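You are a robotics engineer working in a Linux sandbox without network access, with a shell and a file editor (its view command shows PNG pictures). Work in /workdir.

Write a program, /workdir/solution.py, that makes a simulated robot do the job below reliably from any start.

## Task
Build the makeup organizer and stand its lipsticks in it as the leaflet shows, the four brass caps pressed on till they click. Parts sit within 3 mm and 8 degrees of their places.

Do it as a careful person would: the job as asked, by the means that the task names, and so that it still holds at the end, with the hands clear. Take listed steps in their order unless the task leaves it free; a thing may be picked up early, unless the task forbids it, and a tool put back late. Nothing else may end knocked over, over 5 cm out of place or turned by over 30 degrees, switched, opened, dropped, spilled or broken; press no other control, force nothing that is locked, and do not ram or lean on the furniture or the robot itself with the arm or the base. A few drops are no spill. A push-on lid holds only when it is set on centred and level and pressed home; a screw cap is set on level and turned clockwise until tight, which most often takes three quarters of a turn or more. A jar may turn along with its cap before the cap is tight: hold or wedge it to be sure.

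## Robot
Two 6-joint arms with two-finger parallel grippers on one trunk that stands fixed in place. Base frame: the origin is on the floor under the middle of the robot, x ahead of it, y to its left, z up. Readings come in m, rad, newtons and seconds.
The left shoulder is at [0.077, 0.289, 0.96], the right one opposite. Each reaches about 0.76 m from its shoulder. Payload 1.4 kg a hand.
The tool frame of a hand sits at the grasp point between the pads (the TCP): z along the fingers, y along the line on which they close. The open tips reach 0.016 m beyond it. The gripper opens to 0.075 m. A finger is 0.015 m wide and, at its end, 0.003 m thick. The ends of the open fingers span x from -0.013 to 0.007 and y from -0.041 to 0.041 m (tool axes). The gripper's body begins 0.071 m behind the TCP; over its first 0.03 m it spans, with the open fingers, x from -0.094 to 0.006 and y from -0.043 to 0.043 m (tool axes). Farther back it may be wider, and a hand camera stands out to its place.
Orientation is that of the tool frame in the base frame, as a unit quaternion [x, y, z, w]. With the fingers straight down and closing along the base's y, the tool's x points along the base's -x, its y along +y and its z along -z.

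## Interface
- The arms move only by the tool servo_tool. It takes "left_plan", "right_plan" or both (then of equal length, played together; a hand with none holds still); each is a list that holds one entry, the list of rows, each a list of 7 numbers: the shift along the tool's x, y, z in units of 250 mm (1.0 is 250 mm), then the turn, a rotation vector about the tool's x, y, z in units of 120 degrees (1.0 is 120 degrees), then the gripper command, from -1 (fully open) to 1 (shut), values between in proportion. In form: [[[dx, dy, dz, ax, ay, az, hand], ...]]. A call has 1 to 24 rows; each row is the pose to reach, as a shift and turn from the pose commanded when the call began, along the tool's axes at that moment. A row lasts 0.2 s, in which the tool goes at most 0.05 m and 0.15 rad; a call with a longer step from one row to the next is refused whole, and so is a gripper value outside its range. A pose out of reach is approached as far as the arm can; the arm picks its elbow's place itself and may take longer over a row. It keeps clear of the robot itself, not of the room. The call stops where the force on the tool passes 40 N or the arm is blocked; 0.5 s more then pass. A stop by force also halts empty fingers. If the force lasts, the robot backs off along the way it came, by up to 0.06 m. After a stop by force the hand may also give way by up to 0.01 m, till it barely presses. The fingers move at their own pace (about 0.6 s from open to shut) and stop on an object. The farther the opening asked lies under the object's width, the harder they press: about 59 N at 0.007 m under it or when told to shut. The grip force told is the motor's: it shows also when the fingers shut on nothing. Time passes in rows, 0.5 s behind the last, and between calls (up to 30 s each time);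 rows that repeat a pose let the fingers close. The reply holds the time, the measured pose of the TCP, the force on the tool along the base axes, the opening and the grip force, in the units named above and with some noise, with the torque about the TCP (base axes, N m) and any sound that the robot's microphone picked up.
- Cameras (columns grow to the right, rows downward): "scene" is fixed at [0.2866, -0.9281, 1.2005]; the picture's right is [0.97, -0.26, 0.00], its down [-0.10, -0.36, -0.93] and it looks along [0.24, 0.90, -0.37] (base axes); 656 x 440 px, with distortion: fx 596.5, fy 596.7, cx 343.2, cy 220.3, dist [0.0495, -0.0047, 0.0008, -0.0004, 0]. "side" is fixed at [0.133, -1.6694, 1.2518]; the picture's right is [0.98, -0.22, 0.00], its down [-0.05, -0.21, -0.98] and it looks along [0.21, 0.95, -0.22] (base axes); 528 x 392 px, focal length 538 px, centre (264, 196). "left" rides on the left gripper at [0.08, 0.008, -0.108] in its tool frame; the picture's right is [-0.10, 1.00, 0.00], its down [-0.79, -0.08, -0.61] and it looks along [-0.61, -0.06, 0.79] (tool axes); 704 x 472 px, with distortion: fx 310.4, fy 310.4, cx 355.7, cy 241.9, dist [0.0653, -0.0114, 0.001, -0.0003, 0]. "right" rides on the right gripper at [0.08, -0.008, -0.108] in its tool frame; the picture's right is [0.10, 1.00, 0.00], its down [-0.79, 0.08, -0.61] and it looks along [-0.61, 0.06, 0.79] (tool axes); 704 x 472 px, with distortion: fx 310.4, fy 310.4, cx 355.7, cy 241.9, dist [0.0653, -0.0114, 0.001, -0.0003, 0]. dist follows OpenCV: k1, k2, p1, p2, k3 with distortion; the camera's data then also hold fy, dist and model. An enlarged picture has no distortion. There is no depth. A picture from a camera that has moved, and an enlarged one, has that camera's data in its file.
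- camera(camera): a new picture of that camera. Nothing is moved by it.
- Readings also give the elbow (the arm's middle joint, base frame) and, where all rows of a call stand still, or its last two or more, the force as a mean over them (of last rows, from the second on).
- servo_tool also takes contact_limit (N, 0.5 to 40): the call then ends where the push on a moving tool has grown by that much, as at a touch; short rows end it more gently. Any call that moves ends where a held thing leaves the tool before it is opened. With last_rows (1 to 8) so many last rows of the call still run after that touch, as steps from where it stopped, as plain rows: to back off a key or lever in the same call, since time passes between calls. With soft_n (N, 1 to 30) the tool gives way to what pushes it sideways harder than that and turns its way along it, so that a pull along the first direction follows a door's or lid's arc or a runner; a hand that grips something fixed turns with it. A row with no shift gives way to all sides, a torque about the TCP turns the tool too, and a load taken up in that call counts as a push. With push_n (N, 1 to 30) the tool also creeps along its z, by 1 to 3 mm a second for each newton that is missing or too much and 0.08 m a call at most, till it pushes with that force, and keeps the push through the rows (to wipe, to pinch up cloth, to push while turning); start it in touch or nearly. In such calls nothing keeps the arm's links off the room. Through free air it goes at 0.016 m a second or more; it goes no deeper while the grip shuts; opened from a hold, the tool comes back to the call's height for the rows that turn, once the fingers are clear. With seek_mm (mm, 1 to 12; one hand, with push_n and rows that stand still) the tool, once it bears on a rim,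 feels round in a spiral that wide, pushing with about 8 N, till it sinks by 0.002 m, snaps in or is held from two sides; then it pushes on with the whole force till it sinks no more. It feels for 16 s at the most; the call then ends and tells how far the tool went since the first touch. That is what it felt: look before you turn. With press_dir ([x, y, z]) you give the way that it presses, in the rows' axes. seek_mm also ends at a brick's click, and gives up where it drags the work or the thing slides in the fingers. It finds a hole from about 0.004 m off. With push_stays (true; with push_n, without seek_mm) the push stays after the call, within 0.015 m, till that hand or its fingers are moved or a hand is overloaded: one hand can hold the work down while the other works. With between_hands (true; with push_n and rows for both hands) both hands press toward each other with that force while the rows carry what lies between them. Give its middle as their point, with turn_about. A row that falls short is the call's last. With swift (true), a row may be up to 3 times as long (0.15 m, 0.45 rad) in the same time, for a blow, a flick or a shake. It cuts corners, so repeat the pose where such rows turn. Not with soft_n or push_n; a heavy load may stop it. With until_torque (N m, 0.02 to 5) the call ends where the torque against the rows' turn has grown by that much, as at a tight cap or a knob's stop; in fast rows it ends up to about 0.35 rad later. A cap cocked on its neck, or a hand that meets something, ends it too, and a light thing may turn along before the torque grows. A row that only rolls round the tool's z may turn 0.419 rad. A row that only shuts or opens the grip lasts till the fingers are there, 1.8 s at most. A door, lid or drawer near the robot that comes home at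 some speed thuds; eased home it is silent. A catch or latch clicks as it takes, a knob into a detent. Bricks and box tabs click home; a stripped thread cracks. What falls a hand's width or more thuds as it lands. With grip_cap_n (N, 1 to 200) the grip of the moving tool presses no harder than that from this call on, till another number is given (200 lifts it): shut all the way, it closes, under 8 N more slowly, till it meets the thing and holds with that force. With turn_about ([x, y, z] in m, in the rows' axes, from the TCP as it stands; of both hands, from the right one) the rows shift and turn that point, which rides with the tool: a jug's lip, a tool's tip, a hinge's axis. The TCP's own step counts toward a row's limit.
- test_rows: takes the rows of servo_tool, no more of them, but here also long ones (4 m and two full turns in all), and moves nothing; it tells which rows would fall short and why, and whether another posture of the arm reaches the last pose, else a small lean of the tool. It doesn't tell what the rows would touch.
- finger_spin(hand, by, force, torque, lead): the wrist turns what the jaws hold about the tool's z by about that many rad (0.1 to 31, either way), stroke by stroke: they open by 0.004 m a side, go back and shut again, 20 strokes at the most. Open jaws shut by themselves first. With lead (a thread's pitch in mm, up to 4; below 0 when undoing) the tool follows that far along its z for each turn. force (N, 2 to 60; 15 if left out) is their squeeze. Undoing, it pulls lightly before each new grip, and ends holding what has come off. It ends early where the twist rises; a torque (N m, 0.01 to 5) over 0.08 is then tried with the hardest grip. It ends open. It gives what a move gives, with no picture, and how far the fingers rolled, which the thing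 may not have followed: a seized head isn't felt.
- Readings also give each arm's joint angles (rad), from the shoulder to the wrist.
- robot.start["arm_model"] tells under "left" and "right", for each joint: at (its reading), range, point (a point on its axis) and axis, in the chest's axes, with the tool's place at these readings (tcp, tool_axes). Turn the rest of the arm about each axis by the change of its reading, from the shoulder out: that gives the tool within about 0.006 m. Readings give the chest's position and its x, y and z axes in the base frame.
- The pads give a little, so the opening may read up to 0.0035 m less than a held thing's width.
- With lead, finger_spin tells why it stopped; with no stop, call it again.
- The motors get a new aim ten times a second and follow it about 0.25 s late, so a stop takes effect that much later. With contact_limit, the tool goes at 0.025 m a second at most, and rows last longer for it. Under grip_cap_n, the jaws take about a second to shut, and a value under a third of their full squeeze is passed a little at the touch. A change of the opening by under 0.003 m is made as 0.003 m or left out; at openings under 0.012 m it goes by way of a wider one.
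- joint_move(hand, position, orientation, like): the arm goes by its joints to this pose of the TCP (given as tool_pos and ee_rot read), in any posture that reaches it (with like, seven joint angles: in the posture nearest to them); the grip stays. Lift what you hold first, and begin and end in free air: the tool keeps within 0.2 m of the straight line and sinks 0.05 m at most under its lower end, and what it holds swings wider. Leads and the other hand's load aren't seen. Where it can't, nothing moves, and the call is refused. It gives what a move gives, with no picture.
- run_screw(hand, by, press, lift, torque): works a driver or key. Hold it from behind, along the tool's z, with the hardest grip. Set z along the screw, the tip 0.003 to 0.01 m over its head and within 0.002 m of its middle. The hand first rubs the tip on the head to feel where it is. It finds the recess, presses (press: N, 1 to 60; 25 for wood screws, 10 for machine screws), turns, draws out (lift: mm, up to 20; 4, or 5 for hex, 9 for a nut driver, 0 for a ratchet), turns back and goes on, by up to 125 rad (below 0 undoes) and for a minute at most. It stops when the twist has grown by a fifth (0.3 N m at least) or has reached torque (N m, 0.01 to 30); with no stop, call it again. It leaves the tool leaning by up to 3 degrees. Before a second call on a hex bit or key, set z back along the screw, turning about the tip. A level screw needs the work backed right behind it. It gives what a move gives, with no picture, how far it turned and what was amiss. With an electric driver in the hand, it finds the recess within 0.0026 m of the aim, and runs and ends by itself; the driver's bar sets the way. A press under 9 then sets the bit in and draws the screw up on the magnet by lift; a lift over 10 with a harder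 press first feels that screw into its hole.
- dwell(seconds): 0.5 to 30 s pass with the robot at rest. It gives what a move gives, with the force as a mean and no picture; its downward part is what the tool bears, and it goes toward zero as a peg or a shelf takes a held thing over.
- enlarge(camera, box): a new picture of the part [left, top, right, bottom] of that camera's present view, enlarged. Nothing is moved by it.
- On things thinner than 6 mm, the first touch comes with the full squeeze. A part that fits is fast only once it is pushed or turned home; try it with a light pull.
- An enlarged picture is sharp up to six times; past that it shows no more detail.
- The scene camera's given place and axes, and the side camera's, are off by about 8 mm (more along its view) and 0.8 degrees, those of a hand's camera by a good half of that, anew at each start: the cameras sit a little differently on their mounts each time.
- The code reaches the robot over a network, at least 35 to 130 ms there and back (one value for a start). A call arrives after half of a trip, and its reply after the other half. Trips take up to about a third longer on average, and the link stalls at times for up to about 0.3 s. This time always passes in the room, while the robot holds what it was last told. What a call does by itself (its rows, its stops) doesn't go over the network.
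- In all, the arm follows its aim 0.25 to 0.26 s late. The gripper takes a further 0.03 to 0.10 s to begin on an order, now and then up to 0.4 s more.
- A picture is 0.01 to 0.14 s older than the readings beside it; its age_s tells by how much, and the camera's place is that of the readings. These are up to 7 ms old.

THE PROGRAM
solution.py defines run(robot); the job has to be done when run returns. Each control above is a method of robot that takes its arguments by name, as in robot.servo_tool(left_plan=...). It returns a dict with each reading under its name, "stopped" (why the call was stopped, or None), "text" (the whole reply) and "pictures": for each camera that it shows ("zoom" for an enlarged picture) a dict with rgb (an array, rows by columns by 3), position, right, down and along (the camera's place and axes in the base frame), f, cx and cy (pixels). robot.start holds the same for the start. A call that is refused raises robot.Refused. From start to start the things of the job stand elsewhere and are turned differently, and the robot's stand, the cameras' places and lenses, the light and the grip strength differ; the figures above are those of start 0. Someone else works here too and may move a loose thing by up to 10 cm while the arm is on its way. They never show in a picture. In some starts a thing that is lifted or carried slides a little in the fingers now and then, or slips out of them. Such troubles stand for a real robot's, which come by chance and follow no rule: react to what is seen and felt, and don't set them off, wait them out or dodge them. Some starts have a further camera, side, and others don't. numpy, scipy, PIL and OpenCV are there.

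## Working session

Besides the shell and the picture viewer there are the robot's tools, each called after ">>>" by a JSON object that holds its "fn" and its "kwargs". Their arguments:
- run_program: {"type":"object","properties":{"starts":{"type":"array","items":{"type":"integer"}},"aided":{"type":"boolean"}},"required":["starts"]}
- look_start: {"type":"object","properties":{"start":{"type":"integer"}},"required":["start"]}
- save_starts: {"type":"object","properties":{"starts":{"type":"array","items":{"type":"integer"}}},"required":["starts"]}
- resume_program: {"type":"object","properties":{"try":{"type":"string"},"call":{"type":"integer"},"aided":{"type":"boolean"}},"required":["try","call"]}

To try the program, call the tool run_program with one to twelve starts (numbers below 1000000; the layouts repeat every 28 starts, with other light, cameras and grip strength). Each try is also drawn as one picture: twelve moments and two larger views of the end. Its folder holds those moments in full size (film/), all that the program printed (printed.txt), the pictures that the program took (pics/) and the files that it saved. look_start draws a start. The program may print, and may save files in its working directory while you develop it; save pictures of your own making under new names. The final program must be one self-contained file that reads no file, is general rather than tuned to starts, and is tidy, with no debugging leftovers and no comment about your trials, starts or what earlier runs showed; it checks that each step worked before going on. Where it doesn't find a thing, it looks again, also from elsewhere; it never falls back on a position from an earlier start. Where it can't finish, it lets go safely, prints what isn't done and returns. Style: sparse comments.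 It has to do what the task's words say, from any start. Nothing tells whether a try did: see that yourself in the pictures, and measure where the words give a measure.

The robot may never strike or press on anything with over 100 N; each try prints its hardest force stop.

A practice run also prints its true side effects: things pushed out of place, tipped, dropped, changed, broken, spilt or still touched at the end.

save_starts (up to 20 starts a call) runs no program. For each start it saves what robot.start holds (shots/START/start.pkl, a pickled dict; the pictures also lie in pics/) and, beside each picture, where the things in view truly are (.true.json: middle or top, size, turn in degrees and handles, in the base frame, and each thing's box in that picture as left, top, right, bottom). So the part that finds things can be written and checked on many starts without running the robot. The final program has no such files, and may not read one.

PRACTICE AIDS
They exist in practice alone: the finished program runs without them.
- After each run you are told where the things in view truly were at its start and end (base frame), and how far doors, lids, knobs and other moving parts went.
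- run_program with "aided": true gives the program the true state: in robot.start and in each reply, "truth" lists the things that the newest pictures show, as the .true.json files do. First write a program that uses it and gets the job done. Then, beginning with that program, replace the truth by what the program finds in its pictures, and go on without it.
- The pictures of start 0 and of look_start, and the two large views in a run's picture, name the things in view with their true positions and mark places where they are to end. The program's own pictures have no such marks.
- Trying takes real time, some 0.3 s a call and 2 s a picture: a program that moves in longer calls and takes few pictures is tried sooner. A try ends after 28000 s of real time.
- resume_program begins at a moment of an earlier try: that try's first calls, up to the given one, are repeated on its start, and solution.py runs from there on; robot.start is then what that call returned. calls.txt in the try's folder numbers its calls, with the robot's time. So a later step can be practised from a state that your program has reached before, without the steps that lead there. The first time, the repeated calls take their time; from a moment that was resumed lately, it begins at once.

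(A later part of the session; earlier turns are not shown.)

```bash
cd /workdir; sed -n 330,630p dev/src/f_plan.py; cat dev/src/fz_fit.py
```

```text
        mirror, pivot, angles = self.mirror, level(self.long.pose()), np.unique(SKEWS[:, 0])
        T, _, _, cost = self.holds(mirror)
        T = (pivot @ spin(angles) @ inv(pivot) @ mirror.pose())[:, None, None] @ T
        costs = [(self.effort(arm, T)[1] + cost).min(2) + self.assess(arm, mirror, self.seats[mirror])[0].min(1) for arm in self.arms]
        return np.interp(SKEWS[:, 0], angles, np.min(costs, (0, 2)).clip(0, 10))

    def in_base(self, body):
        seat = self.seats[body]
        return seat.T if seat.parent is self.base else self.seats[self.deck].T @ seat.T

    def built_before(self, body):
        """The bulky parts that will stand in their seats when it is the body's turn."""
        parts = [self.deck] * (body is not self.deck) + [self.cup, self.mirror] * (body.shape in LIPSTICKS)
        return [(self.base, b.shape, self.base.pose() @ self.in_base(b)) for b in parts]

    def list_jobs(self, urgent):
        """For each seat and arm: the tool's ways to the seat in the base's frame, what it costs to get the part so,
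        the tool's poses in getting it, and the cost of a way round by a regrasp or another move of the base."""
        built, away = [], self.family(self.base)
        for step in self.steps:
            left, away = [b for b in step if b not in self.done], away + step
            built += [b for b in step if b not in left]
            takes = {b: self.takes(b, away) for b in left if b.known and b not in self.family(self.base)}
            jobs = [(b, GRIPS[b.shape], self.in_base(b) @ self.seats[b].way[[0, -1]]) for b in left]
            jobs += [(b, KNOB_PUSH, self.in_base(b) @ pose([[0, -.07, 0], [0, 0, 0]])) for b in step if b.shape is DRAWER]
            for body, grips, way in jobs:
                T = way[:, None, None] @ grips.T[:, ::1 + grips.T.shape[1] // 12]
                gaps = np.broadcast_to(grips.release[:, None], T.shape[:3]).ravel()
                parts = [(None, BASE, I4)] + [(b, b.shape, self.in_base(b)) for b in built if b is not body and b.shape is not CAP]
                free = distances(hand(T.reshape(-1, 4, 4), gaps), parts, 3 * MM).min(0).reshape(T.shape[:3]).min(0) > 1.5 * MM
                detour = 50 if body in urgent else 20 if body.parent is self.racks[0] else 9 if body.parent else 5 if body is self.deck else 2.5
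                for k, arm in enumerate(self.arms):
                    cost, tools = np.zeros(len(free)), np.zeros((0, 4, 4))
                    if body in takes and grips is not KNOB_PUSH:
                        cost = np.min([takes[b][k].min(1) for b in takes if b.shape is body.shape], 0)
                        tools = self.best_holds(body, takes[body][k:k + 1]) if detour > 5 else tools
                    i, j = np.nonzero(free)
                    pick = np.argsort(cost[i] + RANDOM.uniform(0, 6, len(i)))[:200]
                    pick = np.r_[pick[:40], thin(len(i), 40)]
                    yield arm, T[:, i[pick], j[pick]], cost[i[pick]], grips.cost[i[pick]] / 2, tools, detour
            built += left

    def workload(self, B):
        """For each pose of the base, the cost of bringing the parts to their seats."""
        costs, organizer = [], [(None, BASE, I4), (None, DECK, self.seats[self.deck].T)]
        for arm, T, take, hold, tools, detour in self.jobs:
            take = take + 50 * self.barred(tools, organizer, B)[:, None] if len(tools) else take
            put = self.effort(arm, B[:, None, None] @ T)[1].max(1) * 2 + hold
            costs.append((put + np.minimum(take, detour)).min(1, initial=25 + detour))
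        return np.minimum(costs[::2], costs[1::2]).sum(0) + 50 * (.455 - B[:, 0, 3]).clip(0)

    def plan_site(self, bother, urgent):
        """A better place for the base and the move that drags it there by one of its parts, if there is one."""
        if urgent or not self.jobs:
            self.jobs, self.workloads[:] = list(self.list_jobs(urgent)), np.nan
        base, now = self.base, level(self.base.pose())
        shift = np.r_[[[0, 0, 0]], SITES - [*now[:2, 3], heading(now)]]
        shift[:, 2] = wrap(shift[:, 2])
        sites = np.flatnonzero(abs(shift[:, 2]) < 100 * DEG)
        shift = shift[sites] * np.linspace(0, 1, 7)[:, None, None]
        paths = pose(shift * [1, 1, 0]) @ now @ spin(shift[..., 2])
        room = self.elbow_room(self.free_ground(base)[:1], BASE, paths)[0]
        free = (room.min(0) >= min(room[0, 0], 3 * MM)) & (room[-1] > 4 * MM) | (sites == 0)
        paths, shift, sites = paths[:, free], shift[-1, free], sites[free]
        cost = (1 - np.minimum(room[-1, free] / .05, 1)) ** 2 * 2 + (sites > 0) * bother + abs(shift) @ [4, 4, 1]
        swept = {}
        for body in self.bodies:
            if body.known and body not in self.family(base) + [self.deck]:
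                P = apply(body.pose(), body.shape.hull if self.movable(body) else body.shape.cloud)
                in_runway = RUNWAY.outside(apply(inv(paths[-1]), P)).min(1) < (.04 if body is self.leaflet else 6 * MM)
                in_runway &= not self.done.issuperset(self.drawers)
                swept[body] = self.movable(body) & (BASE.outside(apply(inv(paths), P[thin(len(P), 40)])).min((0, 2)) < 8 * MM)
                cost += (in_runway | swept[body]) * (1.2 if self.movable(body) else 25)
        for body in [b for b in self.bodies if b.known and self.movable(b) and b.pose()[0, 3] > .55 and self.ease(b) > 15]:
            tools = self.best_holds(body, self.takes(body, self.family(base) + self.family(self.racks[1]) + self.walls))
            if len(tools):
                cost += 100 * self.barred(tools, [(None, BASE, I4)], paths[-1]) + 15 * self.barred(tools, [(None, DECK, mm(0, 0, 64))], paths[-1])
        self.workloads[0] = np.nan
        new = np.isnan(self.workloads[sites]) & ((cost < cost.min() + 25) | (sites == 0))
        self.workloads[sites[new]] = self.workload(paths[-1, new])
        cost += np.nan_to_num(self.workloads[sites], nan=np.inf)
        best, choice, order = cost[0], None, np.argsort(cost)[:150]
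        for part in [b for b in self.family(base) if b.shape in (BASE, WALL, DECK) and b.known]:
            T, G, opening, _ = self.holds(part)
            for arm in self.arms:
                first, in_way = self.assess(arm, part)
                tools = (paths[2::2, order] @ inv(now) @ part.pose())[:, :, None, None] @ T
                totals = cost[order, None, None] + (self.effort(arm, tools)[1].max(0) + first) / 2
                for flat in np.argsort(totals.ravel())[:30]:
                    k, i, j = np.unravel_index(flat, totals.shape)
                    if totals[k, i, j] >= best:
                        break
                    path, things = paths[:, order[k]], self.obstacles(None, self.family(base))
                    q, effort = self.effort(arm, path @ inv(now) @ part.pose() @ T[i, j], True)
                    D = distances(arm.solids(q, opening[i, j]), things, ROOM).min(1, keepdims=True)
                    extra, hit = self.conflicts(D, things, ['table'])
                    if totals[k, i, j] + extra[0] / 2 < best and np.isfinite(effort).all():
                        best = totals[k, i, j] + extra[0] / 2
                        choice = Move(arm, part, i, T[i, j], G[i, j], opening[i, j], Seat(None, path[-1] @ inv(now) @ part.pose()),
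                                      [b for b in swept if swept[b][order[k]]] + in_way[i, j] + hit[0]), path
        log('site: stay %.1f best %.1f ideal %.1f' % (cost[0], best, cost[order[0]]), *([choice[0].arm.name, choice[0].body.name, choice[1][-1, :2, 3], round(heading(choice[1][-1]) / DEG), [b.name for b in choice[0].in_way]] if choice else []))
        return choice

    def ease(self, body):
        """The least cost of taking the body; for a plate, with a grasp that also brings it to its seat."""
        costs = [self.assess(arm, body)[0].min(1) for arm in self.arms]
        if body.shape in PLATES:
            costs = [cost + self.assess(arm, body, self.seats[body])[0].min(1) if cost.min() < np.inf else cost
                     for arm, cost in zip(self.arms, costs)]
        return np.min(costs)

    def takes(self, body, ignored):
        """The costs of the arms' grasps of the body, were the ignored things not there."""
        self.ignored = ignored
        costs = np.array([self.assess(arm, body)[0] for arm in self.arms])
        self.ignored = []
        return costs

    def best_holds(self, body, costs):
        """The tool's poses in the few grasps that cost least."""
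        _, i, j = np.unravel_index(np.argsort(costs.ravel())[:min((costs < 20).sum(), 4)], costs.shape)
        return body.pose() @ self.holds(body)[0][i, j]

    def barred(self, tools, parts, places):
        """Whether the parts, standing at each of the places, are in the way of all the tool poses."""
        T = (inv(places)[:, None] @ tools).reshape(-1, 4, 4)
        return (distances(hand(T, .035), parts, 8 * MM).min(0).reshape(len(places), -1) < 6 * MM).all(1)

    def prospects(self, wanted, places):
        """A quick guess at the cost of taking the wanted thing, with the mirror's rack at each of the places."""
        rack = self.racks[1]
        family = [b for b in self.family(rack) if b.known]
        parts = [(b, b.shape, inv(rack.pose()) @ b.pose()) for b in family if b is not wanted]
        if wanted not in family:
            tools = self.best_holds(wanted, self.takes(wanted, family))
            return np.where(self.barred(tools, parts, places) if len(tools) else np.ones(len(places)), np.inf, 2)
        T, G, opening, cost = self.holds(wanted)
        i, j = np.nonzero(abs(heading(T @ inv(G))) < 4 * DEG)
        T = inv(rack.pose()) @ wanted.pose() @ T[i, j]
        free = distances(hand(T, opening[i, j]), parts + [(None, TABLETOP, inv(rack.pose()))], 3 * MM).min(0) > 1.2 * MM
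        i, j, tools = i[free], j[free], places[:, None] @ T[free]
        cost = cost[i, j] + np.min([self.effort(arm, tools)[1] + self.assess(arm, wanted, self.seats[wanted])[0].min(1)[i] for arm in self.arms], 0)
        best = np.arange(len(places))[:, None], np.argsort(cost)[:, :5]
        things = [t for t in self.obstacles(None, family)[:-1] if not self.movable(t[0])]
        clear = distances(hand(tools[best].reshape(-1, 4, 4), .02), things, 8 * MM).min(0) > 5 * MM
        return np.where(clear.reshape(len(places), -1), cost[best], np.inf).min(1, initial=np.inf)

    def plan_rack(self, wanted):
        """The move that drags the mirror's rack by the mirror to where the wanted thing is easier to take, if any.

        The rack is turned and then pushed square to the mirror, since that would slide along its slot. The mirror is
        left leaning away from the long divider.
        """
        rack, mirror, saved = self.racks[1], self.mirror, self.belief.save()
        family, (T, G, opening, _) = [b for b in self.family(rack) if b.known], self.holds(mirror)
        things, now, options = self.obstacles(None, family), rack.pose(), []
        ground = self.free_ground(rack, [apply(self.base.pose(), RUNWAY.hull)] * (self.drawers[0] not in self.done))[:1]
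        for arm in self.arms:
            first, in_way = self.assess(arm, mirror)
            for i, j in zip(*np.unravel_index(np.argsort(first.ravel())[:min(np.isfinite(first).sum(), 60)], first.shape)):
                held = level(mirror.pose() @ T[i, j] @ inv(G[i, j]))
                paths = held @ HAULS @ inv(level(mirror.pose())) @ now
                tools = np.concatenate([held @ HAULS @ inv(held) @ mirror.pose() @ T[i, j], held @ HAULS[-1:] @ AWAY @ G[i, j]])
                change = twist(inv(now) @ paths[-1])
                cost = (first[i, j] + self.effort(arm, tools[[2, 4, 7]])[1].max(0)) / 2 + abs(change) @ [8, 8, 0, 0, 0, .5]
                cost[self.elbow_room(ground, MIRROR_RACK, paths[-1])[0] < 0] += 3
                keys = np.rint(change / [.015, .015, 1, 1, 1, 8 * DEG]) @ [1, 1e2, 0, 0, 0, 1e4]
                options += [(cost[k], keys[k], arm, i, j, paths[:, k], tools[:, k], in_way[i, j]) for k in np.flatnonzero(cost < np.inf)]
        places = {option[1]: option[5][-1] for option in options}
        best, choice, needs = min(self.ease(wanted) - 1, 40), None, {}
        mirror.put(rack, level(mirror.local) @ AWAY, 0)
        guesses = dict(zip(places, self.prospects(wanted, np.array(list(places.values()))))) if places else {}
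        self.belief.restore(saved)
        for cost, key, arm, i, j, path, tools, in_way in sorted(options, key=lambda option: option[0] + guesses[option[1]])[:1500]:
            if cost + guesses[key] >= best or len(needs) > 8:
                break
            if cost + needs.get(key, 0) >= best:
                continue
            q, effort = self.effort(arm, tools, True)
            swept = distances([(b.shape, path @ inv(now) @ b.pose()) for b in family], things, ROOM).min(1, keepdims=True) + 2 * MM
            swept[-1] = ROOM
            D = np.minimum(swept, distances(arm.solids(q, 0 * q[:, 0]), things, ROOM).min(1, keepdims=True))
            extra, hit = self.conflicts(D, things, ['table'])
            cost += extra[0]
            if cost + guesses[key] < best and effort.max() < np.inf and wanted not in in_way + hit[0]:
                if key not in needs:
                    rack.put(None, path[-1], 0)
                    mirror.put(rack, level(mirror.local) @ AWAY, 0)
                    needs[key] = self.ease(wanted)
                    self.belief.restore(saved)
                if cost + needs[key] < best:
                    goal = Seat(None, path[-1] @ inv(now) @ mirror.pose())
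                    best, choice = cost + needs[key], (Move(arm, mirror, i, T[i, j], G[i, j], opening[i, j], goal, in_way + hit[0]), path)
        log('rack for', wanted.name, 'now %.1f best %.1f tried %d of %d/%d' % (self.ease(wanted), best, len(needs), np.isfinite(list(guesses.values())).sum(), len(places)), *([choice[0].arm.name, twist(inv(now) @ choice[1][-1])[[0, 1, 5]] / [MM, MM, DEG], 'skew %.0f' % (heading(inv(now) @ choice[1][0]) / DEG), [b.name for b in choice[0].in_way]] if choice else []))
        return choice

    def astray(self, T):
        """How far the mirror's rack at T is shifted and turned from where it first stood; 1 is the most allowed."""
        change = inv(self.rack_home @ RACK_MIDDLE) @ T @ RACK_MIDDLE
        return np.linalg.norm([length(change[:2, 3]) / .05, heading(change) / (30 * DEG)], 5)

    def plan_nudge(self):
        """A push that takes the mirror's empty rack toward where it first stood: arm, tool poses and likely outcome."""
        now, things, options = self.racks[1].pose(), self.obstacles(None, [self.racks[1]]), []
        margins = np.array([[3 * MM if t[0] in ('table', *self.racks) else 12 * MM] for t in things])
        for side, spot, slant in itertools.product(range(4), (-29, 0, 29), (-25, 0, 25)):
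            touch = now @ RACK_MIDDLE @ spin(side * 90 * DEG) @ mm(spot, -40, 0)
            push = touch @ spin(slant * DEG)
            middle = (inv(push) @ now @ RACK_MIDDLE)[:3, 3]
            for stroke in (.014, .025, .036):
                share = stroke / (middle[0] ** 2 + RACK_GYRATION ** 2)
                after = push @ pose(middle + EY * share * RACK_GYRATION ** 2) @ spin(-share * middle[0]) @ pose(-middle) @ inv(push) @ now
                gain = self.astray(now) - self.astray(after)
                if gain > .05 and distances([(MIRROR_RACK, after[None])], things[:-1], ROOM).min() > 5 * MM:
                    way = pose([EZ * .04 - touch[:3, 1] * .01, -touch[:3, 1] * .01, 0 * EZ, push[:3, 1] * stroke]) @ touch
                    options.append((gain, way[:, None] @ POKES, after))
        for gain, tools, after in sorted(options, key=lambda option: -option[0]):
            for arm in self.arms[::1 if now[1, 3] > 0 else -1]:
                q, effort = self.effort(arm, tools, True)
                effort = effort.max(0) + 3 * (-POKES[:, 1, 2]).clip(0)
                rows = np.argsort(effort)[:min((effort < 8).sum(), 40)]
                if len(rows):
                    D = distances(arm.solids(q[:, rows].reshape(-1, 6), np.zeros(4 * len(rows))), things, ROOM)
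                    rows = rows[(D.reshape(len(things), 4, -1).min(1) > margins).all(0)]
                if len(rows):
                    return arm, tools[:, rows[0]], after

    def shut_in(self, site):
        """The loose things that can be taken now, but hardly once the organizer stands at the site."""
        found, saved = [], self.belief.save()
        for body in [b for b in self.bodies if b.known and self.movable(b) and b.pose()[0, 3] > site[0, 3] - .1]:
            self.base.put(None, site, 0)
            self.future = self.built_before(body)
            later = self.ease(body)
            self.future = []
            self.belief.restore(saved)
            if later > 12 and self.ease(body) < np.inf:
                found.append(body)
        return found

    def viewpoints(self, body, point, sides=(np.zeros(3),)):
        """Free arms and tool poses that show a point of the body from different sides, the given ones first."""
        T = tool_pose(point, *np.reshape(np.meshgrid(np.arange(0, 360, 20), (-15, 8, 22, 36, 50, 62)), (2, -1)))
        T = np.concatenate([T @ mm(0, 0, -back) for back in (125, 175)])
        eyes, costs = (T @ self.arms[0].mount)[:, :3, 3], []
        for arm, other in zip(self.arms, self.arms[::-1]):
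            (q, effort), things = self.effort(arm, T, True), self.obstacles(arm if other.held else None)
            clear = distances(arm.solids(q, OPEN), things, .06) > [[.05 if t[0] is other else .02] for t in things]
            costs.append(np.where(clear.all(0) & (not arm.held), effort, np.inf))
        costs = np.array(costs) + 4 * self.unseen(point, eyes, body) - 8 * (sides @ unit(eyes - point).T).max(0)
        while np.isfinite(costs.min()):
            a, k = np.unravel_index(costs.argmin(), costs.shape)
            yield self.arms[a], T[k]
            costs[:, unit(eyes - point) @ unit(eyes[k] - point) > np.cos(25 * DEG)] = np.inf

    def route(self, arm, goal):
        """Joint angles by which the arm gets to the goal, keeping as clear as the two ends allow."""
        things, gap = self.obstacles(arm, self.family(arm.held) if arm.held else ()), max(arm.gap, arm.opening)
        ends = np.array([arm.q, goal])
        tools = arm.chain(ends)[6]

        def clearance(q):
            return distances(arm.solids(q, gap, arm.held), things, 25 * MM)

        def raised(T, height, lean=0.):
            out = unit((T[:3, 3] - arm.shoulder) * [1, 1, 0])
            T = pose(T[:3, 3] + EZ * height) @ turn(np.cross(out, EZ) * lean) @ pose(R=T[:3, :3])
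            q = arm.solve(T, 1)[0]
            q += max(STRETCHED + .05 - q[2], 0) * ELBOW
            return q.clip(LOW + [0, .05, .3, .05, .3, .05], HIGH - [0, .05, .45, .05, .3, .05])

        def options():
            yield []
            for h in (.025, .05, .08, .12, .17):
                yield [raised(T, top + h - T[2, 3]) for T in tools]
            for h, lean in itertools.product((.1, .16, .22, .28), (0, .35)):
                yield [raised(tools[0], .05), *(raised(T, top + h - T[2, 3], lean) for T in tools), raised(tools[1], .05)]
            for _ in range(50):
                yield [raised(pose(RANDOM.normal(size=3) * size) @ T, h, RANDOM.normal() * size * 6) for T, size, h in
                       zip(tools[[0, 0, 1, 1]], (.015, .06, .06, .015), (.04, .16, .16, .04))]

        at_ends, top, best = clearance(ends), tools[:, 2, 3].max(), (-np.inf, None)
        for via in options():
            via = np.array([arm.q, *via, goal])
            travel = np.r_[0, np.cumsum(np.linalg.norm(np.diff(via, axis=0) * [.5, .4, .4, .25, .25, .12], axis=1))]
            s = np.linspace(0, travel[-1], int(travel[-1] / .014) + 3)
            needed = np.minimum(np.minimum(at_ends[:, :1] + .08 * s, at_ends[:, 1:] + .08 * s[::-1]) - 1.5 * MM, 20 * MM)
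            q = np.column_stack([np.interp(s, travel, x) for x in via.T])
            best = max(best, ((clearance(q) - needed).min(), via[1:]), key=lambda option: option[0])
            if best[0] >= 0:
                break
        if best[0] < -6 * MM:
            raise Trouble(f'no free route for the {arm.name} arm')
        return best[1]


# ---------------------------------------------------------------- fitting a part in

ALONG, ACROSS, YAW = np.eye(6)[[0, 1, 5]]
# Length, bearing from the leading corner to the other, and tilt of the plates that go in corner first.
LEAD_IN = {WALL: (.11, -90 * DEG, 3 * DEG), LONG: (.083, 0, 5 * DEG), MIRROR: (.14, 0, 3 * DEG)}


class Fitting:
    """A held part on its way into a seat. Its state is the shift and turn of a frame on it from that frame's place."""

    def __init__(self, arm, body, seat, attempt):
        self.arm, self.body, self.seat, self.attempt = arm, body, seat, attempt
        self.aim, self.push, self.span = np.array([0, 0, seat.mouth + 5 * MM, 0, 0, 0]), np.zeros(3), 0
        self.frame, self.lever = mm(0, 60, 23) @ seat.axes if seat.short else I4, body.shape.radius
        if body.shape in LEAD_IN:
            self.lever, bearing, tilt = LEAD_IN[body.shape]
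            self.aim[[0, 4]] = 5 * MM, -tilt
            frames = spin(bearing + np.pi * np.arange(2 - (body.shape is WALL))) @ pose(-EX * self.lever / 2)
            self.frame = frames[arm.solve(self.tool(self.aim, frames))[1].argmax()]
        self.foot = apply(body.local, self.frame[:3, 3])

    def state(self):
        return twist(inv(self.seat.pose() @ self.frame) @ self.body.pose() @ self.frame)

    def height(self, axis):
        state = self.state()
        return state[axis] + max(-state[4] * self.span, 0)

    def tool(self, state, frame=None):
        frame = self.frame if frame is None else frame
        return self.seat.pose() @ frame @ pose(state[:3]) @ turn(state[3:]) @ inv(self.body.local @ frame)

    def drive(self, state, rest=2):
        axes = (self.seat.pose() @ self.frame)[:3, :3]
        self.arm.play([self.arm.solve(self.tool(state))[0]], axes @ self.push, self.foot, rest, free=False)
        log('     drive', state / np.repeat([MM, DEG], 3), self.state() / np.repeat([MM, DEG], 3))

    def rub(self, axis, point, swept):
        """Slides the caught part toward a state under a light push; True if it gets past the catch."""
        now, top, scale = self.state(), self.height(axis), np.array([1, 1, 1, 1, 1, self.lever])
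        target = np.where(swept, now, self.aim)
        target[axis] = now[axis] - 5 * MM
        ahead = miss = (point - now) * swept * scale
        for k in range(7):
            target += unit(miss) / scale * (1.5 + .3 * k) * MM
            self.drive(target, 1)
            if self.height(axis) < top - 1.5 * MM:
                self.aim = np.where(swept, self.state(), self.aim)
                return True
            miss = (point - self.state()) * swept * scale
            if miss @ unit(ahead) < .3 * MM:
                break
        return False

    def waypoints(self, sweeps):
        for sweep in sweeps:
            yield self.aim
            sweep = sweep / [1, 1, 1, 1, 1, self.lever] * (2.5 + .8 * self.attempt) * MM
            yield from self.aim + np.outer((1, -1) if (self.aim - self.state()) @ sweep > 0 else (-1, 1), sweep)

    def advance(self, axis, enough, end, *sweeps):
        """Lowers one coordinate toward the end till it is low enough. Where the part catches, it is swept about."""
        points, caught, lead = iter(()), np.inf, 8 * MM
        while self.height(axis) > enough:
            before, target = self.height(axis), self.aim.copy()
            target[axis] = max(self.state()[axis] - lead, end)
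            wanted = min(self.state()[axis] - target[axis], 8 * MM)
            self.drive(target)
            if self.height(axis) < max(before - max(wanted / 3, MM), enough):
                continue
            if not sweeps and lead < 15 * MM and target[axis] > end:
                lead += 5 * MM
                continue
            if self.height(axis) < caught - 4 * MM:
                points, caught = self.waypoints(sweeps), self.height(axis)
            if not any(self.rub(axis, point, np.any(sweeps, 0)) for point in points):
                log('   caught', axis, self.state() / np.repeat([MM, DEG], 3))
                return False
        self.aim[axis] = self.state()[axis] - MM
        log('   passed', axis, self.state() / np.repeat([MM, DEG], 3))
        return True

    def lead_in(self):
        """One corner goes in and along to the slot's end; then the other is swung over the slot."""
        mouth = self.seat.mouth
        if not self.advance(2, mouth - 2.8 * MM, mouth - 6 * MM, ACROSS):
            return False
        if self.body.shape is not LONG:
            self.aim[1] = self.state()[1]
        self.aim[2] = max(self.state()[2], mouth - 5 * MM) - MM
        self.push = -EX * .8 - EZ * .3
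        self.advance(0, 1.2 * MM, -2 * MM, *[ACROSS] * (self.body.shape is LONG))
        self.aim[[0, 1, 4]] = -MM, self.state()[1], -min(mouth / 2.4, 4 * MM) / self.lever
        self.span = self.lever
        self.advance(2, mouth - min(mouth / 3, 3.5 * MM), mouth - 10 * MM, YAW)
        self.aim[[0, 4]], self.push = (self.state()[0] + .3 * MM, 0), np.zeros(3)
        return True

    def run(self):
        """True if the part went in."""
        seat, shape = self.seat, self.body.shape
        sweeps = [ALONG, ACROSS] if shape in (SHORT, DRAWER) or self.attempt % 2 == 0 else [(ALONG + s * ACROSS) * .7 for s in (1, -1)]
        if shape in LEAD_IN and not self.lead_in() or shape is SHORT and not self.advance(2, 19.5 * MM, 0, ACROSS, ALONG):
            return False
        sweeps = [YAW] if shape in LEAD_IN else [] if shape in LIPSTICKS or not seat.mouth else sweeps + [YAW] * (shape is DECK)
        enough = seat.short + min((seat.mouth - seat.short) * .55, 12 * MM)
        if seat.mouth and not self.advance(2, enough, seat.short - 3 * MM, *sweeps):
            return False
        if shape in LIPSTICKS and seat.parent:
            self.advance(2, 6 * MM, 3 * MM)
            self.aim[2] = 2 * MM
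            self.arm.settle(self.tool(self.aim), self.foot, .8 * MM, 4)
        elif shape is not CAP or not seat.parent:
            self.advance(2, seat.short + .6 * MM, seat.short - 3 * MM)
        return True
```

```bash
cd /workdir; sed -n 283,300p dev/src/g_work.py; cat dev/src/b_shapes.py | sed -n 95,235p
```

```text
        self.follow(arm, body)
        if seat.parent:
            self.keep_in_sight(arm, seat.parent)
        self.sounds = ''
        self.tries[body] += 1
        self.insert(arm, body, seat)
        if body.shape is CAP and seat.parent:
            self.press(arm, body, seat)
        self.let_go(move)
        if body not in self.clicked and body not in self.look(arm.camera)[1]:
            self.look_for(body)
        log('placed', body.name, self.offset(body, seat) / np.repeat([MM, DEG], 3))
        for part in self.done | {body}:
            self.check(part)

    def set_aside(self, things, owner, ground):
        """Moves one of the things off the patches of ground that the owner needs."""
        self.reserved[owner], moves = ground, []
        rows = [np.hstack([E[:, :3] + rounded, E[:, 3:6], out * rim, E[:, 12:]])]
        for T, profile, colour in self.lathes:
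            e = apply(inv(T), eye)
            for (r0, h0), (r1, h1) in zip(profile, profile[1:]):
                c = (r0 + (e[2] - h0) * (r1 - r0) / (h1 - h0)) / np.hypot(e[0], e[1]) if h1 > h0 + MM else 1
                for a in np.arctan2(e[1], e[0]) + np.arccos(c) * np.array([1, -1]) if abs(c) < 1 else ():
                    u = np.array([np.cos(a), np.sin(a), 0])
                    A, B = apply(T, np.array([u * r0 + EZ * h0, u * r1 + EZ * h1]))
                    P = segment(A, B, 1.2 * MM)
                    tail = [*unit(B - A), *T[:3, :3] @ u, len(self.rows) + len(rows), NAMES.index(colour)]
                    rows.append(np.hstack([P, np.tile(tail, (len(P), 1))]))
        return np.vstack(rows)

    def hides(self, eye, X, grow=0.):
        """Which of the points X lie behind this shape."""
        d = X - eye
        near, far = 20 * MM * (self is PALM) / length(d), 1 - (MM + 2 * grow) / length(d)
        with np.errstate(all='ignore'):
            slope = np.tensordot(d, self.planes[..., :3], (1, 2))
            t = -(self.planes[..., :3] @ eye + self.planes[..., 3] + self.bevel * .45 + .05 * MM - grow) / slope
            enter, leave = np.where(slope < 0, t, 0).max(2), np.where(slope >= 0, t, 9).min(2)
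            hit = ((enter < leave) & (enter > near[:, None]) & (enter < far[:, None])).any(1)
            for T, profile, _ in self.lathes:
                e, u = apply(inv(T), eye), d @ T[:3, :3]
                for (r0, h0), (r1, h1) in zip(profile, profile[1:]):
                    if h0 == h1:
                        t = (h0 - e[2]) / u[:, 2]
                        r = np.hypot(e[0] + t * u[:, 0], e[1] + t * u[:, 1])
                        hit |= (t > 0) & (t < far) & (r > min(r0, r1)) & (r < max(r0, r1) - .1 * MM + grow)
                        continue
                    k = (r1 - r0) / (h1 - h0)
                    r, w = r0 + (grow - .1 * MM) * np.sign(h1 - h0) + k * (e[2] - h0), k * u[:, 2]
                    a, b, c = u[:, 0] ** 2 + u[:, 1] ** 2 - w * w, u[:, :2] @ e[:2] - r * w, e[:2] @ e[:2] - r * r
                    for t in (-b + np.sqrt(b * b - a * c) * np.array([[1], [-1]])) / a:
                        h = e[2] + t * u[:, 2]
                        hit |= (t > 0) & (t < far) & (h > min(h0, h1)) & (h < max(h0, h1))
        return hit

    def outside(self, X):
        """Distance of the points from the bounding box."""
        return length(np.maximum(abs(X - self.centre) - (self.high - self.centre), 0))

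    def distance(self, X):
        d = (self.planes[..., :3] @ X.T + self.planes[..., 3:]).max(1).min(0, initial=1.)
        for T, profile, _ in self.lathes:
            P, h = apply(inv(T), X), profile[:, 1]
            radial = np.hypot(P[:, 0], P[:, 1]) - profile[:, 0].max()
            d = np.minimum(d, np.maximum(radial, abs(P[:, 2] - (h.max() + h.min()) / 2) - np.ptp(h) / 2))
        return d

    def solids(self):
        """Corner points of each convex piece."""
        ring = spin(np.arange(12) * 30 * DEG)[:, :3, 0]
        return self.corners + [apply(T, np.vstack([ring * r + EZ * h for r, h in p])) for T, p, _ in self.lathes]


class Ball:
    """A piece of an arm."""
    centre, high, radius = np.zeros(3), np.full(3, 46 * MM), 46 * MM
    cloud = unit(np.array([p for p in itertools.product((-1, 0, 1), repeat=3) if any(p)])) * radius

    def distance(self, X):
        return length(X) - self.radius

    outside = distance

    def solids(self):
        return [self.cloud]


def slotted(x0, x1, y, floor, top, slots):
    xs = [x0] + [x + s * half for x, half in slots for s in (-1, 1)] + [x1]
    return [(a, b, -y, y, floor, top) for a, b in zip(xs[::2], xs[1::2])]


def fence(x, y, a, b, wall_x, wall_y, z0, z1):
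    return [(x - a - wall_x, x + a + wall_x, y - b - wall_y, y - b, z0, z1), (x - a - wall_x, x - a, y - b, y + b, z0, z1),
            (x - a - wall_x, x + a + wall_x, y + b, y + b + wall_y, z0, z1), (x + a, x + a + wall_x, y - b, y + b, z0, z1)]


def lipstick_shape(colour):
    return Shape(colour, lathes=[(I4, [(0, 0), (8, 0), (10, 2), (10, 23)], colour), (I4, [(10.3, 23), (10.3, 29)], 'gold'),
                                 (I4, [(10, 29), (10, 75), (9, 76), (0, 76)], colour)])


def finger_shape(side):
    """A finger about its inner face, in the tool's axes. Each section gives z, back x, front x and the two thicknesses."""
    sections = [(16, 7, -9, 3, 3), (-11, 7, -27, 6.3, 4), (-34, 7, -47, 16, 10), (-50, 7, -95, 25, 27), (-71, 7, -95, 29, 29)]
    rings = [[(x, y * side, z) for x, thick in ((back, a), (front, b)) for y in (0, thick)] for z, back, front, a, b in sections]
    return Shape('dark', hulls=[a + b for a, b in zip(rings, rings[1:])], bevel=0)


def finger_edges():
    """The outline of the open fingers as the hand's camera sees it."""
    lines = [((6.05, 39.6, 11.85), (6.2, 43.4, -10), EX, (0, 1, .3)), ((6.25, 44.8, -14.7), (6.4, 55, -39.4), EX, (0, 1, .3)),
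             ((-12.9, 36.8, 8), (-27.4, 36.8, -13), -EY, (-.82, 0, .57))]
    return Shape('dark', lines=[np.array(line) * [1, side, 1] for line in lines for side in (1, -1)], bevel=0)


# A part's frame is under its middle; x runs to the right as seen from the organizer's front, y to its back.
RODS = [(x, y) for y in (50, -50) for x in (122, -122)]
GROOVES = (100, 0, -100)
BASE = Shape('white', [(-135, 135, -65, 65, 2.7, 8), (-135, 135, -65, -55.4, 8, 14), (-135, 135, 55.4, 65, 8, 14),
                       (-104, 104, 57, 63.5, 14, 37.5)] + slotted(-135, 135, 55.4, 8, 14, [(x, 4.5) for x in GROOVES[::-1]]),
             [(mm(x, y, 0), [(2.9, 14), (2.9, 78.8), (1.7, 80), (0, 80)], 'gold') for x, y in RODS])
DECK = Shape('wood', [(-135, 135, -65, 65, 0, 8)] + fence(-42, -14, 41.9, 27.4, 4.1, 4.1, 8, 30)
             + fence(0, 46, 70.7, 2.9, 4.1, 5.2, 8, 24)
             + [(x, x + 2.8, y, y + 2.2, 8, 29.3) for x in (-83.9, -2.9) for y in (-18.1, -12.1)],
             [(mm(x, y, 0), [(3.6, 8.01), (3.6, 8)], 'wood') for x, y in RODS]
             + [(mm(58, -12, 0), [(29.4, 8), (29.4, 17.6), (25.7, 17.6), (25.7, 8)], 'wood')])
WALL = Shape('wood', [(-4, 4, -55, 55, 0, 56)], pitch=1.5)
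LONG = Shape('white', [(-41.5, 41.5, -1.5, 1.5, 0, 17)] + slotted(-41.5, 41.5, 1.5, 17, 34, [(-14.4, 1.8), (14.4, 1.8)]),
             bevel=.2, pitch=1.)
SHORT = Shape('white', [(-1.5, 1.5, -27, 27, 17, 34), (-1.5, 1.5, -27, -1.8, 0, 17), (-1.5, 1.5, 1.8, 27, 0, 17)],
              bevel=.2, pitch=1.)
MIRROR = Shape('pink', [(-70, 70, -2.5, 2.5, 0, 110)], pitch=1.5)
MIRROR.inner = MIRROR.inner[((abs(MIRROR.inner[:, 0]) > 64 * MM) | (MIRROR.inner[:, 2] > 104 * MM)) & (MIRROR.inner[:, 2] > 15 * MM)]
DRAWER = Shape('pink', [(-45, 45, -46.5, 61.7, 0, 2)] + fence(0, 7.6, 42.2, 51.3, 2.8, 2.8, 2, 47),
               [(mm(0, -46.5, 23) @ turn(EX * 90 * DEG), [(3.9, 0), (3.9, 7.5), (7.8, 7.5), (7.8, 13.5), (5.8, 15.5), (0, 15.5)],
                 'gold')], bevel=1.)
CUP = Shape('green', lathes=[(I4, [(0, 0), (25, 0), (25, 75), (22, 75), (22, 4), (0, 4)], 'green')])
CAP = Shape('gold', lathes=[(I4, [(3.2, 0), (7, 0), (7, 11), (4, 14), (0, 14)], 'gold')])
WALL_RACK = Shape('wood', [(-20, 190, -35, 35, 0, 5)]
                  + slotted(-20, 190, 35, 5, 14.3, [(0, 5), (45, 5), (90, 5), (130, 2.3), (170, 2.3)]))
MIRROR_RACK = Shape('wood', [(-20, 60, -40, 40, 0, 5)] + slotted(-20, 60, 40, 5, 14.3, [(0, 2.3), (40, 3.4)]))
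LEAFLET = Shape('white', [(-200, 200, 0, 3, 0, 300)], pitch=5.)
LEAFLET.colour = 'paper'
FINGERS = {side: finger_shape(side) for side in (1, -1)}
FINGER_EDGES = finger_edges()
PALM = Shape('dark', bevel=0, hulls=[list(itertools.product(*box)) for box in (
    ((-94, 8), (-45, 45), (-84, -69)), ((-20, 8), (-42, 42), (-69, -56)), ((-78, -10), (-34, 34), (-170, -84)),
    ((-92, -70), (-22, 22), (-108, -84)), ((-10, 80), (-14, 14), (-124, -112)))]
    + [[(x, y, z) for x, z in ((70, -115), (90, -100), (105, -120), (85, -135)) for y in (-21, 21)]])
PLATES = (WALL, LONG, SHORT, MIRROR)
LIPSTICKS = [lipstick_shape(colour) for colour in ('red', 'purple', 'orange')]
BALL = Ball()
TABLETOP = Shape('table', [(150, 1200, -1000, 1000, 700, 740)], pitch=500.)
PEDESTAL = Shape('dark', [(-100, 155, -500, 500, 700, 900), (-100, 140, -400, 400, 900, 920)], pitch=15.)
SHOULDER = Shape('dark', [(-80, 65, -60, 60, -60, 40)], pitch=15.)
```

```bash
cd /workdir; sed -n 1,296p dev/src/c_vision.py
```

```text
# ---------------------------------------------------------------- pictures

class View:
    """An undistorted picture, with its colours taken relative to the table's."""

    def __init__(self, picture, camera):
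        self.camera, self.f, self.c = camera, picture['f'], np.array([picture['cx'], picture['cy']]) - .5
        image = picture['rgb'].astype(np.float32)
        self.h, self.w = image.shape[:2]
        self.valid = np.ones((self.h, self.w), np.uint8)
        if 'dist' in picture:
            given, plain = (np.array([[self.f, 0, self.c[0]], [0, fy, self.c[1]], [0, 0, 1]]) for fy in (picture['fy'], self.f))
            x, y = cv2.initUndistortRectifyMap(given, np.array(picture['dist'], float), None, plain, (self.w, self.h), cv2.CV_32FC1)
            image = cv2.remap(image, x, y, cv2.INTER_CUBIC, borderMode=cv2.BORDER_REPLICATE).clip(0, 255)
            self.valid &= (x > 0) & (y > 0) & (x < self.w - 1) & (y < self.h - 1)
        self.valid = cv2.erode(self.valid, np.ones((7, 7), np.uint8), borderValue=0)
        self.image, self.maps = cv2.GaussianBlur(image, (0, 0), .7), {}

    def project(self, C):
        return self.f * C[..., :2] / np.maximum(C[..., 2:], MM) + self.c

    def at(self, chart, u):
        """The chart's values at the pixels u; zero outside the picture."""
        x, y = np.moveaxis(np.rint(u).clip(-1, 2000).astype(int), -1, 0)
        inside = (x >= 0) & (y >= 0) & (x < self.w) & (y < self.h)
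        values = chart[y * inside, x * inside]
        values[~inside] = 0
        return values

    def ground(self, u, height):
        """Where the rays of the pixels u meet a level plane."""
        T = self.camera.pose()
        rays = np.c_[(u - self.c) / self.f, np.ones(len(u))] @ T[:3, :3].T
        return T[:3, 3] + rays * ((height - T[2, 3]) / np.minimum(rays[:, 2:], -.05))

    def like(self, colour):
        if 'hue' not in self.maps:
            r, g, b = cv2.split(np.log((self.image + 8) / (self.camera.table_colour + 8)).astype(np.float32))
            self.maps['hue'] = r - g, b - g, (r + g + b) / 3
        if colour not in self.maps:
            (r, b, light), (r0, b0, sr, sb, low, high) = self.maps['hue'], COLOURS[colour]
            d = ((r - r0) / sr) ** 2 + ((b - b0) / sb) ** 2 + (np.maximum(np.maximum(low - light, light - high), 0) / .08) ** 2
            self.maps[colour] = 1 / (1 + (d / 5) ** 3)
            if colour == 'paper':
                ink = (cv2.morphologyEx(light, cv2.MORPH_BLACKHAT, np.ones((9, 9))) > .09) * (cv2.blur(self.maps[colour], (15, 15)) > .3)
                disc = cv2.getStructuringElement(cv2.MORPH_ELLIPSE, (41, 41))
                self.maps[colour] = cv2.blur(cv2.morphologyEx(ink.astype(np.float32), cv2.MORPH_CLOSE, disc), (5, 5))
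        return self.maps[colour]

    def response(self, colour, blur):
        """Blurred maps of edge direction (as doubled angle) and of the way out of a colour."""
        if 'edges' not in self.maps:
            gx, gy = (cv2.Sobel(np.log(self.image + 25), cv2.CV_32F, *d) / 8 for d in ((1, 0), (0, 1)))
            xx, xy, yy = (cv2.transform(a * b, np.ones((1, 3))) for a, b in ((gx, gx), (gx, gy), (gy, gy)))
            scale = np.clip((np.sqrt(xx + yy) - .012) / .05, 0, 1) * self.valid / (xx + yy + 1e-9) / 4
            self.maps['edges'] = [(xx - yy) * scale, 2 * xy * scale]
        if (colour, blur) not in self.maps:
            way_out = [cv2.Sobel(self.like(colour), cv2.CV_32F, *d) / -8 for d in ((1, 0), (0, 1))]
            self.maps[colour, blur] = cv2.GaussianBlur(cv2.merge(self.maps['edges'] + way_out), (0, 0), blur).astype(np.float16)
        return self.maps[colour, blur]

    def match(self, u, normal, rim, colours, sigma):
        """Offset along the normal and weight of the likeliest edge near each pixel."""
        reach = int(3 * sigma + 2)
        offsets = np.arange(-reach - 2, reach + 3)
        line = (u[:, None] + offsets[:, None] * normal[:, None]).astype(np.float32)
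        along = (normal[:, None, ::-1] * [-1.5, 1.5]).astype(np.float32)
        profile = sum(cv2.remap(self.image, line + k * along, None, cv2.INTER_LINEAR, borderMode=cv2.BORDER_REPLICATE)
                      for k in (-1, 0, 1)) / 3
        slope = np.linalg.norm(profile[:, 2:] - profile[:, :-2], axis=2)
        a, b, c = slope[:, :-2], slope[:, 1:-1], slope[:, 2:]
        peak = (b > a) & (b >= c)
        offsets = offsets[2:-2] + peak * .5 * (a - c) / np.minimum(a - 2 * b + c, -1e-6)
        strength = peak * b / (np.linalg.norm(profile[:, 2:-2], axis=2) + 40)
        weight = np.clip((strength - .02) / .06, 0, 1) * (1 + np.minimum(strength, .3)) / 1.2
        for colour in set(colours[rim]):
            own = rim & (colours == colour)
            inside = cv2.remap(self.like(NAMES[colour]), line[own], None, cv2.INTER_LINEAR)
            weight[own] *= .25 + .75 * np.maximum(inside[:, :-4], inside[:, 1:-3])
        weight *= np.exp(-.5 * (offsets / sigma) ** 2)
        best = np.arange(len(u)), weight.argmax(1)
        return offsets[best], np.minimum(weight[best], 1)

    def cover(self, items, grow):
        """Mask of the pixels that the given shapes take up."""
        mask, back = np.zeros((self.h, self.w), np.uint8), inv(self.camera.pose())
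        for shape, T in items:
            for corners in shape.solids():
                C = apply(back @ T, corners)
                if C[:, 2].min() > .01:
                    cv2.fillConvexPoly(mask, cv2.convexHull(self.project(C).astype(np.int32)), 1)
        return cv2.dilate(mask, np.ones((2 * grow + 1,) * 2, np.uint8))


# ---------------------------------------------------------------- the estimate of where everything is

class Frame:
    """A pose relative to a parent frame, with six error terms in the filter."""

    def __init__(self, belief, parent=None, T=I4, sigma=0.):
        self.belief, self.parent, self.index, self.joint = belief, parent, len(belief.T), I4
        self.dims = slice(6 * self.index, 6 * self.index + 6)
        belief.T, belief.P = np.concatenate([belief.T, [T]]), np.pad(belief.P, (0, 6))
        self.blur(sigma)

    @property
    def local(self):
        return self.belief.T[self.index]

    def pose(self):
        return (self.parent.pose() if self.parent else I4) @ self.local @ self.joint

    def jacobian(self):
        """How the error terms move this frame, as a twist in the world."""
        J = self.parent.jacobian() if self.parent else np.zeros((6, len(self.belief.P)))
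        J[:, self.dims] = adjoint(self.pose() @ inv(self.joint))
        return J

    def relative(self, other):
        """Pose in another frame (None: the world) and its Jacobian, as a twist in this frame."""
        T = self.pose()
        J = self.jacobian() - (other.jacobian() if other else 0)
        return (inv(other.pose()) if other else I4) @ T, adjoint(inv(T)) @ J

    def blur(self, sigma, axes=I4):
        """Adds doubt: mm and degrees along the given axes of this frame."""
        A = adjoint(axes) * (np.broadcast_to(sigma, 6) * np.repeat([MM, DEG], 3))
        self.belief.P[self.dims, self.dims] += A @ A.T

    def put(self, parent, T, sigma, axes=I4):
        """Forgets the past: the frame is at T in the parent."""
        self.parent, self.belief.T[self.index] = parent, T
        self.belief.P[self.dims] = self.belief.P[:, self.dims] = 0
        self.blur(sigma, axes)

    def shift(self, T):
        """Moves the frame by T in its own axes."""
        A, P = adjoint(inv(T)), self.belief.P
        P[self.dims] = A @ P[self.dims]
        P[:, self.dims] = P[:, self.dims] @ A.T
        self.belief.T[self.index] = self.local @ T

    def attach(self, parent):
        """Changes the parent and keeps what is known of the pose."""
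        T, J = self.relative(parent)
        P = self.belief.P
        P[self.dims] = J @ P
        P[:, self.dims] = P @ J.T
        self.parent, self.belief.T[self.index] = parent, T

    def spread(self, other, axes=I4):
        """Standard deviations (mm, degrees) of the pose relative to another frame."""
        J = adjoint(inv(axes)) @ self.relative(other)[1]
        return np.sqrt(np.diag(J @ self.belief.P @ J.T)) / np.repeat([MM, DEG], 3)


class Belief:
    def __init__(self):
        self.T, self.P = np.zeros((0, 4, 4)), np.zeros((0, 0))

    def save(self):
        return self.T.copy(), self.P.copy()

    def restore(self, saved):
        self.T, self.P = saved[0].copy(), saved[1].copy()

    def observe(self, H, error, sigma):
        PH = self.P @ H.T
        gain = PH @ np.linalg.inv(H @ PH + np.diag(np.square(sigma)))
        self.T = self.T @ step((gain @ error).reshape(-1, 6))
        self.P -= gain @ PH.T
        self.P = (self.P + self.P.T) / 2


class Fit:
    """Fits the edges of some bodies to a picture and updates the belief if they match."""

    def __init__(self, view, bodies, blockers):
        self.view, self.bodies, self.blockers, self.belief = view, bodies, blockers, view.camera.belief
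        self.quality, self.evidence, self.count = 0., 0., 0

    def sample(self):
        view, rows = self.view, []
        eye, back = view.camera.pose()[:3, 3], inv(view.camera.pose())
        others, balls = self.blockers()
        for k, body in enumerate(self.bodies):
            T = body.pose()
            E = body.shape.outline(apply(inv(T), eye))
            C = apply(back @ T, E[:, :3])
            u = view.project(C)
            keep = (C[:, 2] > .02) & (view.at(view.valid, u) > 0) & (np.linalg.norm(np.cross(unit(C), E[:, 3:6] @ (back @ T)[:3, :3].T), axis=1) > .25)
            cell = np.round(u[keep] / 4) @ [1, 1e3] + E[keep, 9] * 1e6
            E = E[keep][np.sort(np.unique(cell, return_index=True)[1])]
            E = E[thin(len(E), 700)]
            E = E[~body.shape.hides(apply(inv(T), eye), E[:, :3])]
            E = E[~hidden(eye, apply(T, E[:, :3]), [o for o in others if o[0] is not body], balls)]
            rows.append(np.c_[E, np.full(len(E), k)])
        E = np.vstack(rows)
        self.E, self.owner, self.colours = E, E[:, 11].astype(int), E[:, 10].astype(int)
        self.rim, self.count = E[:, 6:9].any(1), len(E)
        self.edge = np.unique(E[:, 9] + 1000 * E[:, 11], return_inverse=True)[1]

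    def linearise(self):
        """Pixels and normals of the samples, and how the bodies' twists move the pixels."""
        view, E = self.view, self.E
        X, H = zip(*(body.relative(view.camera) for body in self.bodies))
        X = np.array(X)[self.owner]
        R = X[:, :3, :3]
        C = np.einsum('nij,nj->ni', R, E[:, :3]) + X[:, :3, 3]
        D = (R[:, :2] - C[:, :2, None] / C[:, 2:, None] * R[:, 2:]) * (view.f / C[:, 2:, None])
        normal = unit(np.einsum('nij,nj->ni', D, E[:, 3:6]))[:, ::-1] * [1, -1]
        normal[np.einsum('nij,nj,ni->n', D, E[:, 6:9], normal) < 0] *= -1
        full = np.zeros((len(E), 2, len(self.bodies), 6))
        full[np.arange(len(E)), :, self.owner] = np.concatenate([D, np.cross(E[:, None, :3], D)], 2)
        self.u, self.normal, self.depth = view.project(C), normal, C[:, 2]
        return full.reshape(len(E), 2, -1), np.vstack(H)

    def search(self, reach):
        """Draws poses from the belief, keeps the best and narrows in; gives the error terms of the winner."""
        D, H = self.linearise()
        value, vector = np.linalg.eigh(H @ self.belief.P @ H.T)
        value, vector = value[value > 1e-11], vector[:, value > 1e-11]
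        pick = thin(self.count, 160)
        D, u, n = D[pick] @ (vector * np.sqrt(value)), self.u[pick], self.normal[pick]
        _, pixels, axes = np.linalg.svd(np.einsum('nik,ni->nk', D, n) / np.sqrt(len(u)), full_matrices=False)
        if pixels[0] < 1.2:
            return np.zeros(len(H.T))
        axes, pixels = axes[:8] * np.minimum(1, reach / (pixels[:8, None] + 1e-9)), np.minimum(pixels[:8], reach)
        D = D @ axes.T
        signs = np.c_[n[:, 0] ** 2 - n[:, 1] ** 2, 2 * n[:, 0] * n[:, 1], n * self.rim[pick, None]].astype(np.float32)
        best, width = np.zeros((1, len(pixels))), np.full(len(pixels), 1.3)
        for blur in [b for b in (12, 6, 3) if b < pixels[0] / 2] + [1.5]:
            Z = np.vstack([best, best[np.arange(900) % len(best)] + RANDOM.normal(size=(900, len(pixels))) * width])
            at = u + np.tensordot(Z, D, (1, 2))
            score = 0
            for colour in set(self.colours[pick]):
                own = self.colours[pick] == colour
                score = score + np.einsum('hnk,nk->h', self.view.at(self.view.response(NAMES[colour], blur), at[:, own]), signs[own])
            score = score * 2.5 * blur / len(u) - .004 * (Z ** 2).sum(1)
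            best, width = Z[np.argsort(-score)[:10]], np.minimum(.7, .8 * blur / (pixels + 1e-9))
        return self.belief.P @ H.T @ (vector / np.sqrt(value)) @ (best[0] @ axes)

    def run(self, least=.45, reach=60):
        """True if the bodies were found, False if not, None if too little of them can show."""
        belief = self.belief
        start = belief.T
        self.sample()
        if self.count < 14:
            return None
        delta = self.search(reach)
        for k, sigma in enumerate((3, 2.5, 2, 1.5, 1.2, 1, 1)):
            belief.T = start @ step(delta.reshape(-1, 6))
            if k in (0, 3):
                self.sample()
                if self.count < 14:
                    belief.T = start
                    return None
            D, H = self.linearise()
            scale = self.view.f * MM / self.depth
            offset, weight = self.view.match(self.u, self.normal, self.rim, self.colours, sigma * max(1, np.median(scale) / 5))
            # The samples of one edge share the error of the model.
            shared = np.bincount(self.edge, weight)[self.edge] / 2 * (.25 ** 2 + (.1 * scale) ** 2)
            J = np.einsum('nik,ni->nk', D, self.normal)
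            JW = J.T * (weight / (shared + .5 ** 2))
            A, PH = JW @ J, belief.P @ H.T
            gain = PH @ np.linalg.inv(np.eye(len(A)) + A @ H @ PH)
            delta = gain @ (JW @ offset + A @ H @ delta)
        sums = [np.bincount(self.owner, x, len(self.bodies)) for x in (weight * (.3 + self.rim), .3 + self.rim)]
        self.quality, self.qualities, self.amounts = sums[0].sum() / sums[1].sum(), sums[0] / (sums[1] + 1e-9), sums[1]
        self.evidence = (weight - .35).sum()
        if self.quality < least:
            belief.T = start
            return False
        belief.T = start @ step(delta.reshape(-1, 6))
        belief.P = belief.P - gain @ A @ PH.T
        belief.P = (belief.P + belief.P.T) / 2
        return True


def hidden(eye, X, others, balls):
    """Which points lie behind the other things (owner, shape, pose, margin) or the arms' balls."""
    rays, lengths = unit(X - eye), np.linalg.norm(X - eye, axis=1)

    def passes(centres, radii):
        along = rays @ (centres - eye).T
        return (((centres - eye) ** 2).sum(1) - along ** 2 < radii ** 2) & (along > 0) & (along - radii < lengths[:, None])

    hit = passes(balls[np.linalg.norm(balls - eye, axis=1) > BALL.radius], BALL.radius).any(1)
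    near = passes(np.reshape([apply(T, s.centre) for _, s, T, _ in others], (-1, 3)), np.array([s.radius + m for _, s, _, m in others]))
    for (_, shape, T, margin), maybe in zip(others, near.T):
        maybe = maybe & ~hit
        if maybe.any():
            hit[maybe] = shape.hides(apply(inv(T), eye), apply(inv(T), X[maybe]), margin)
    return hit
```

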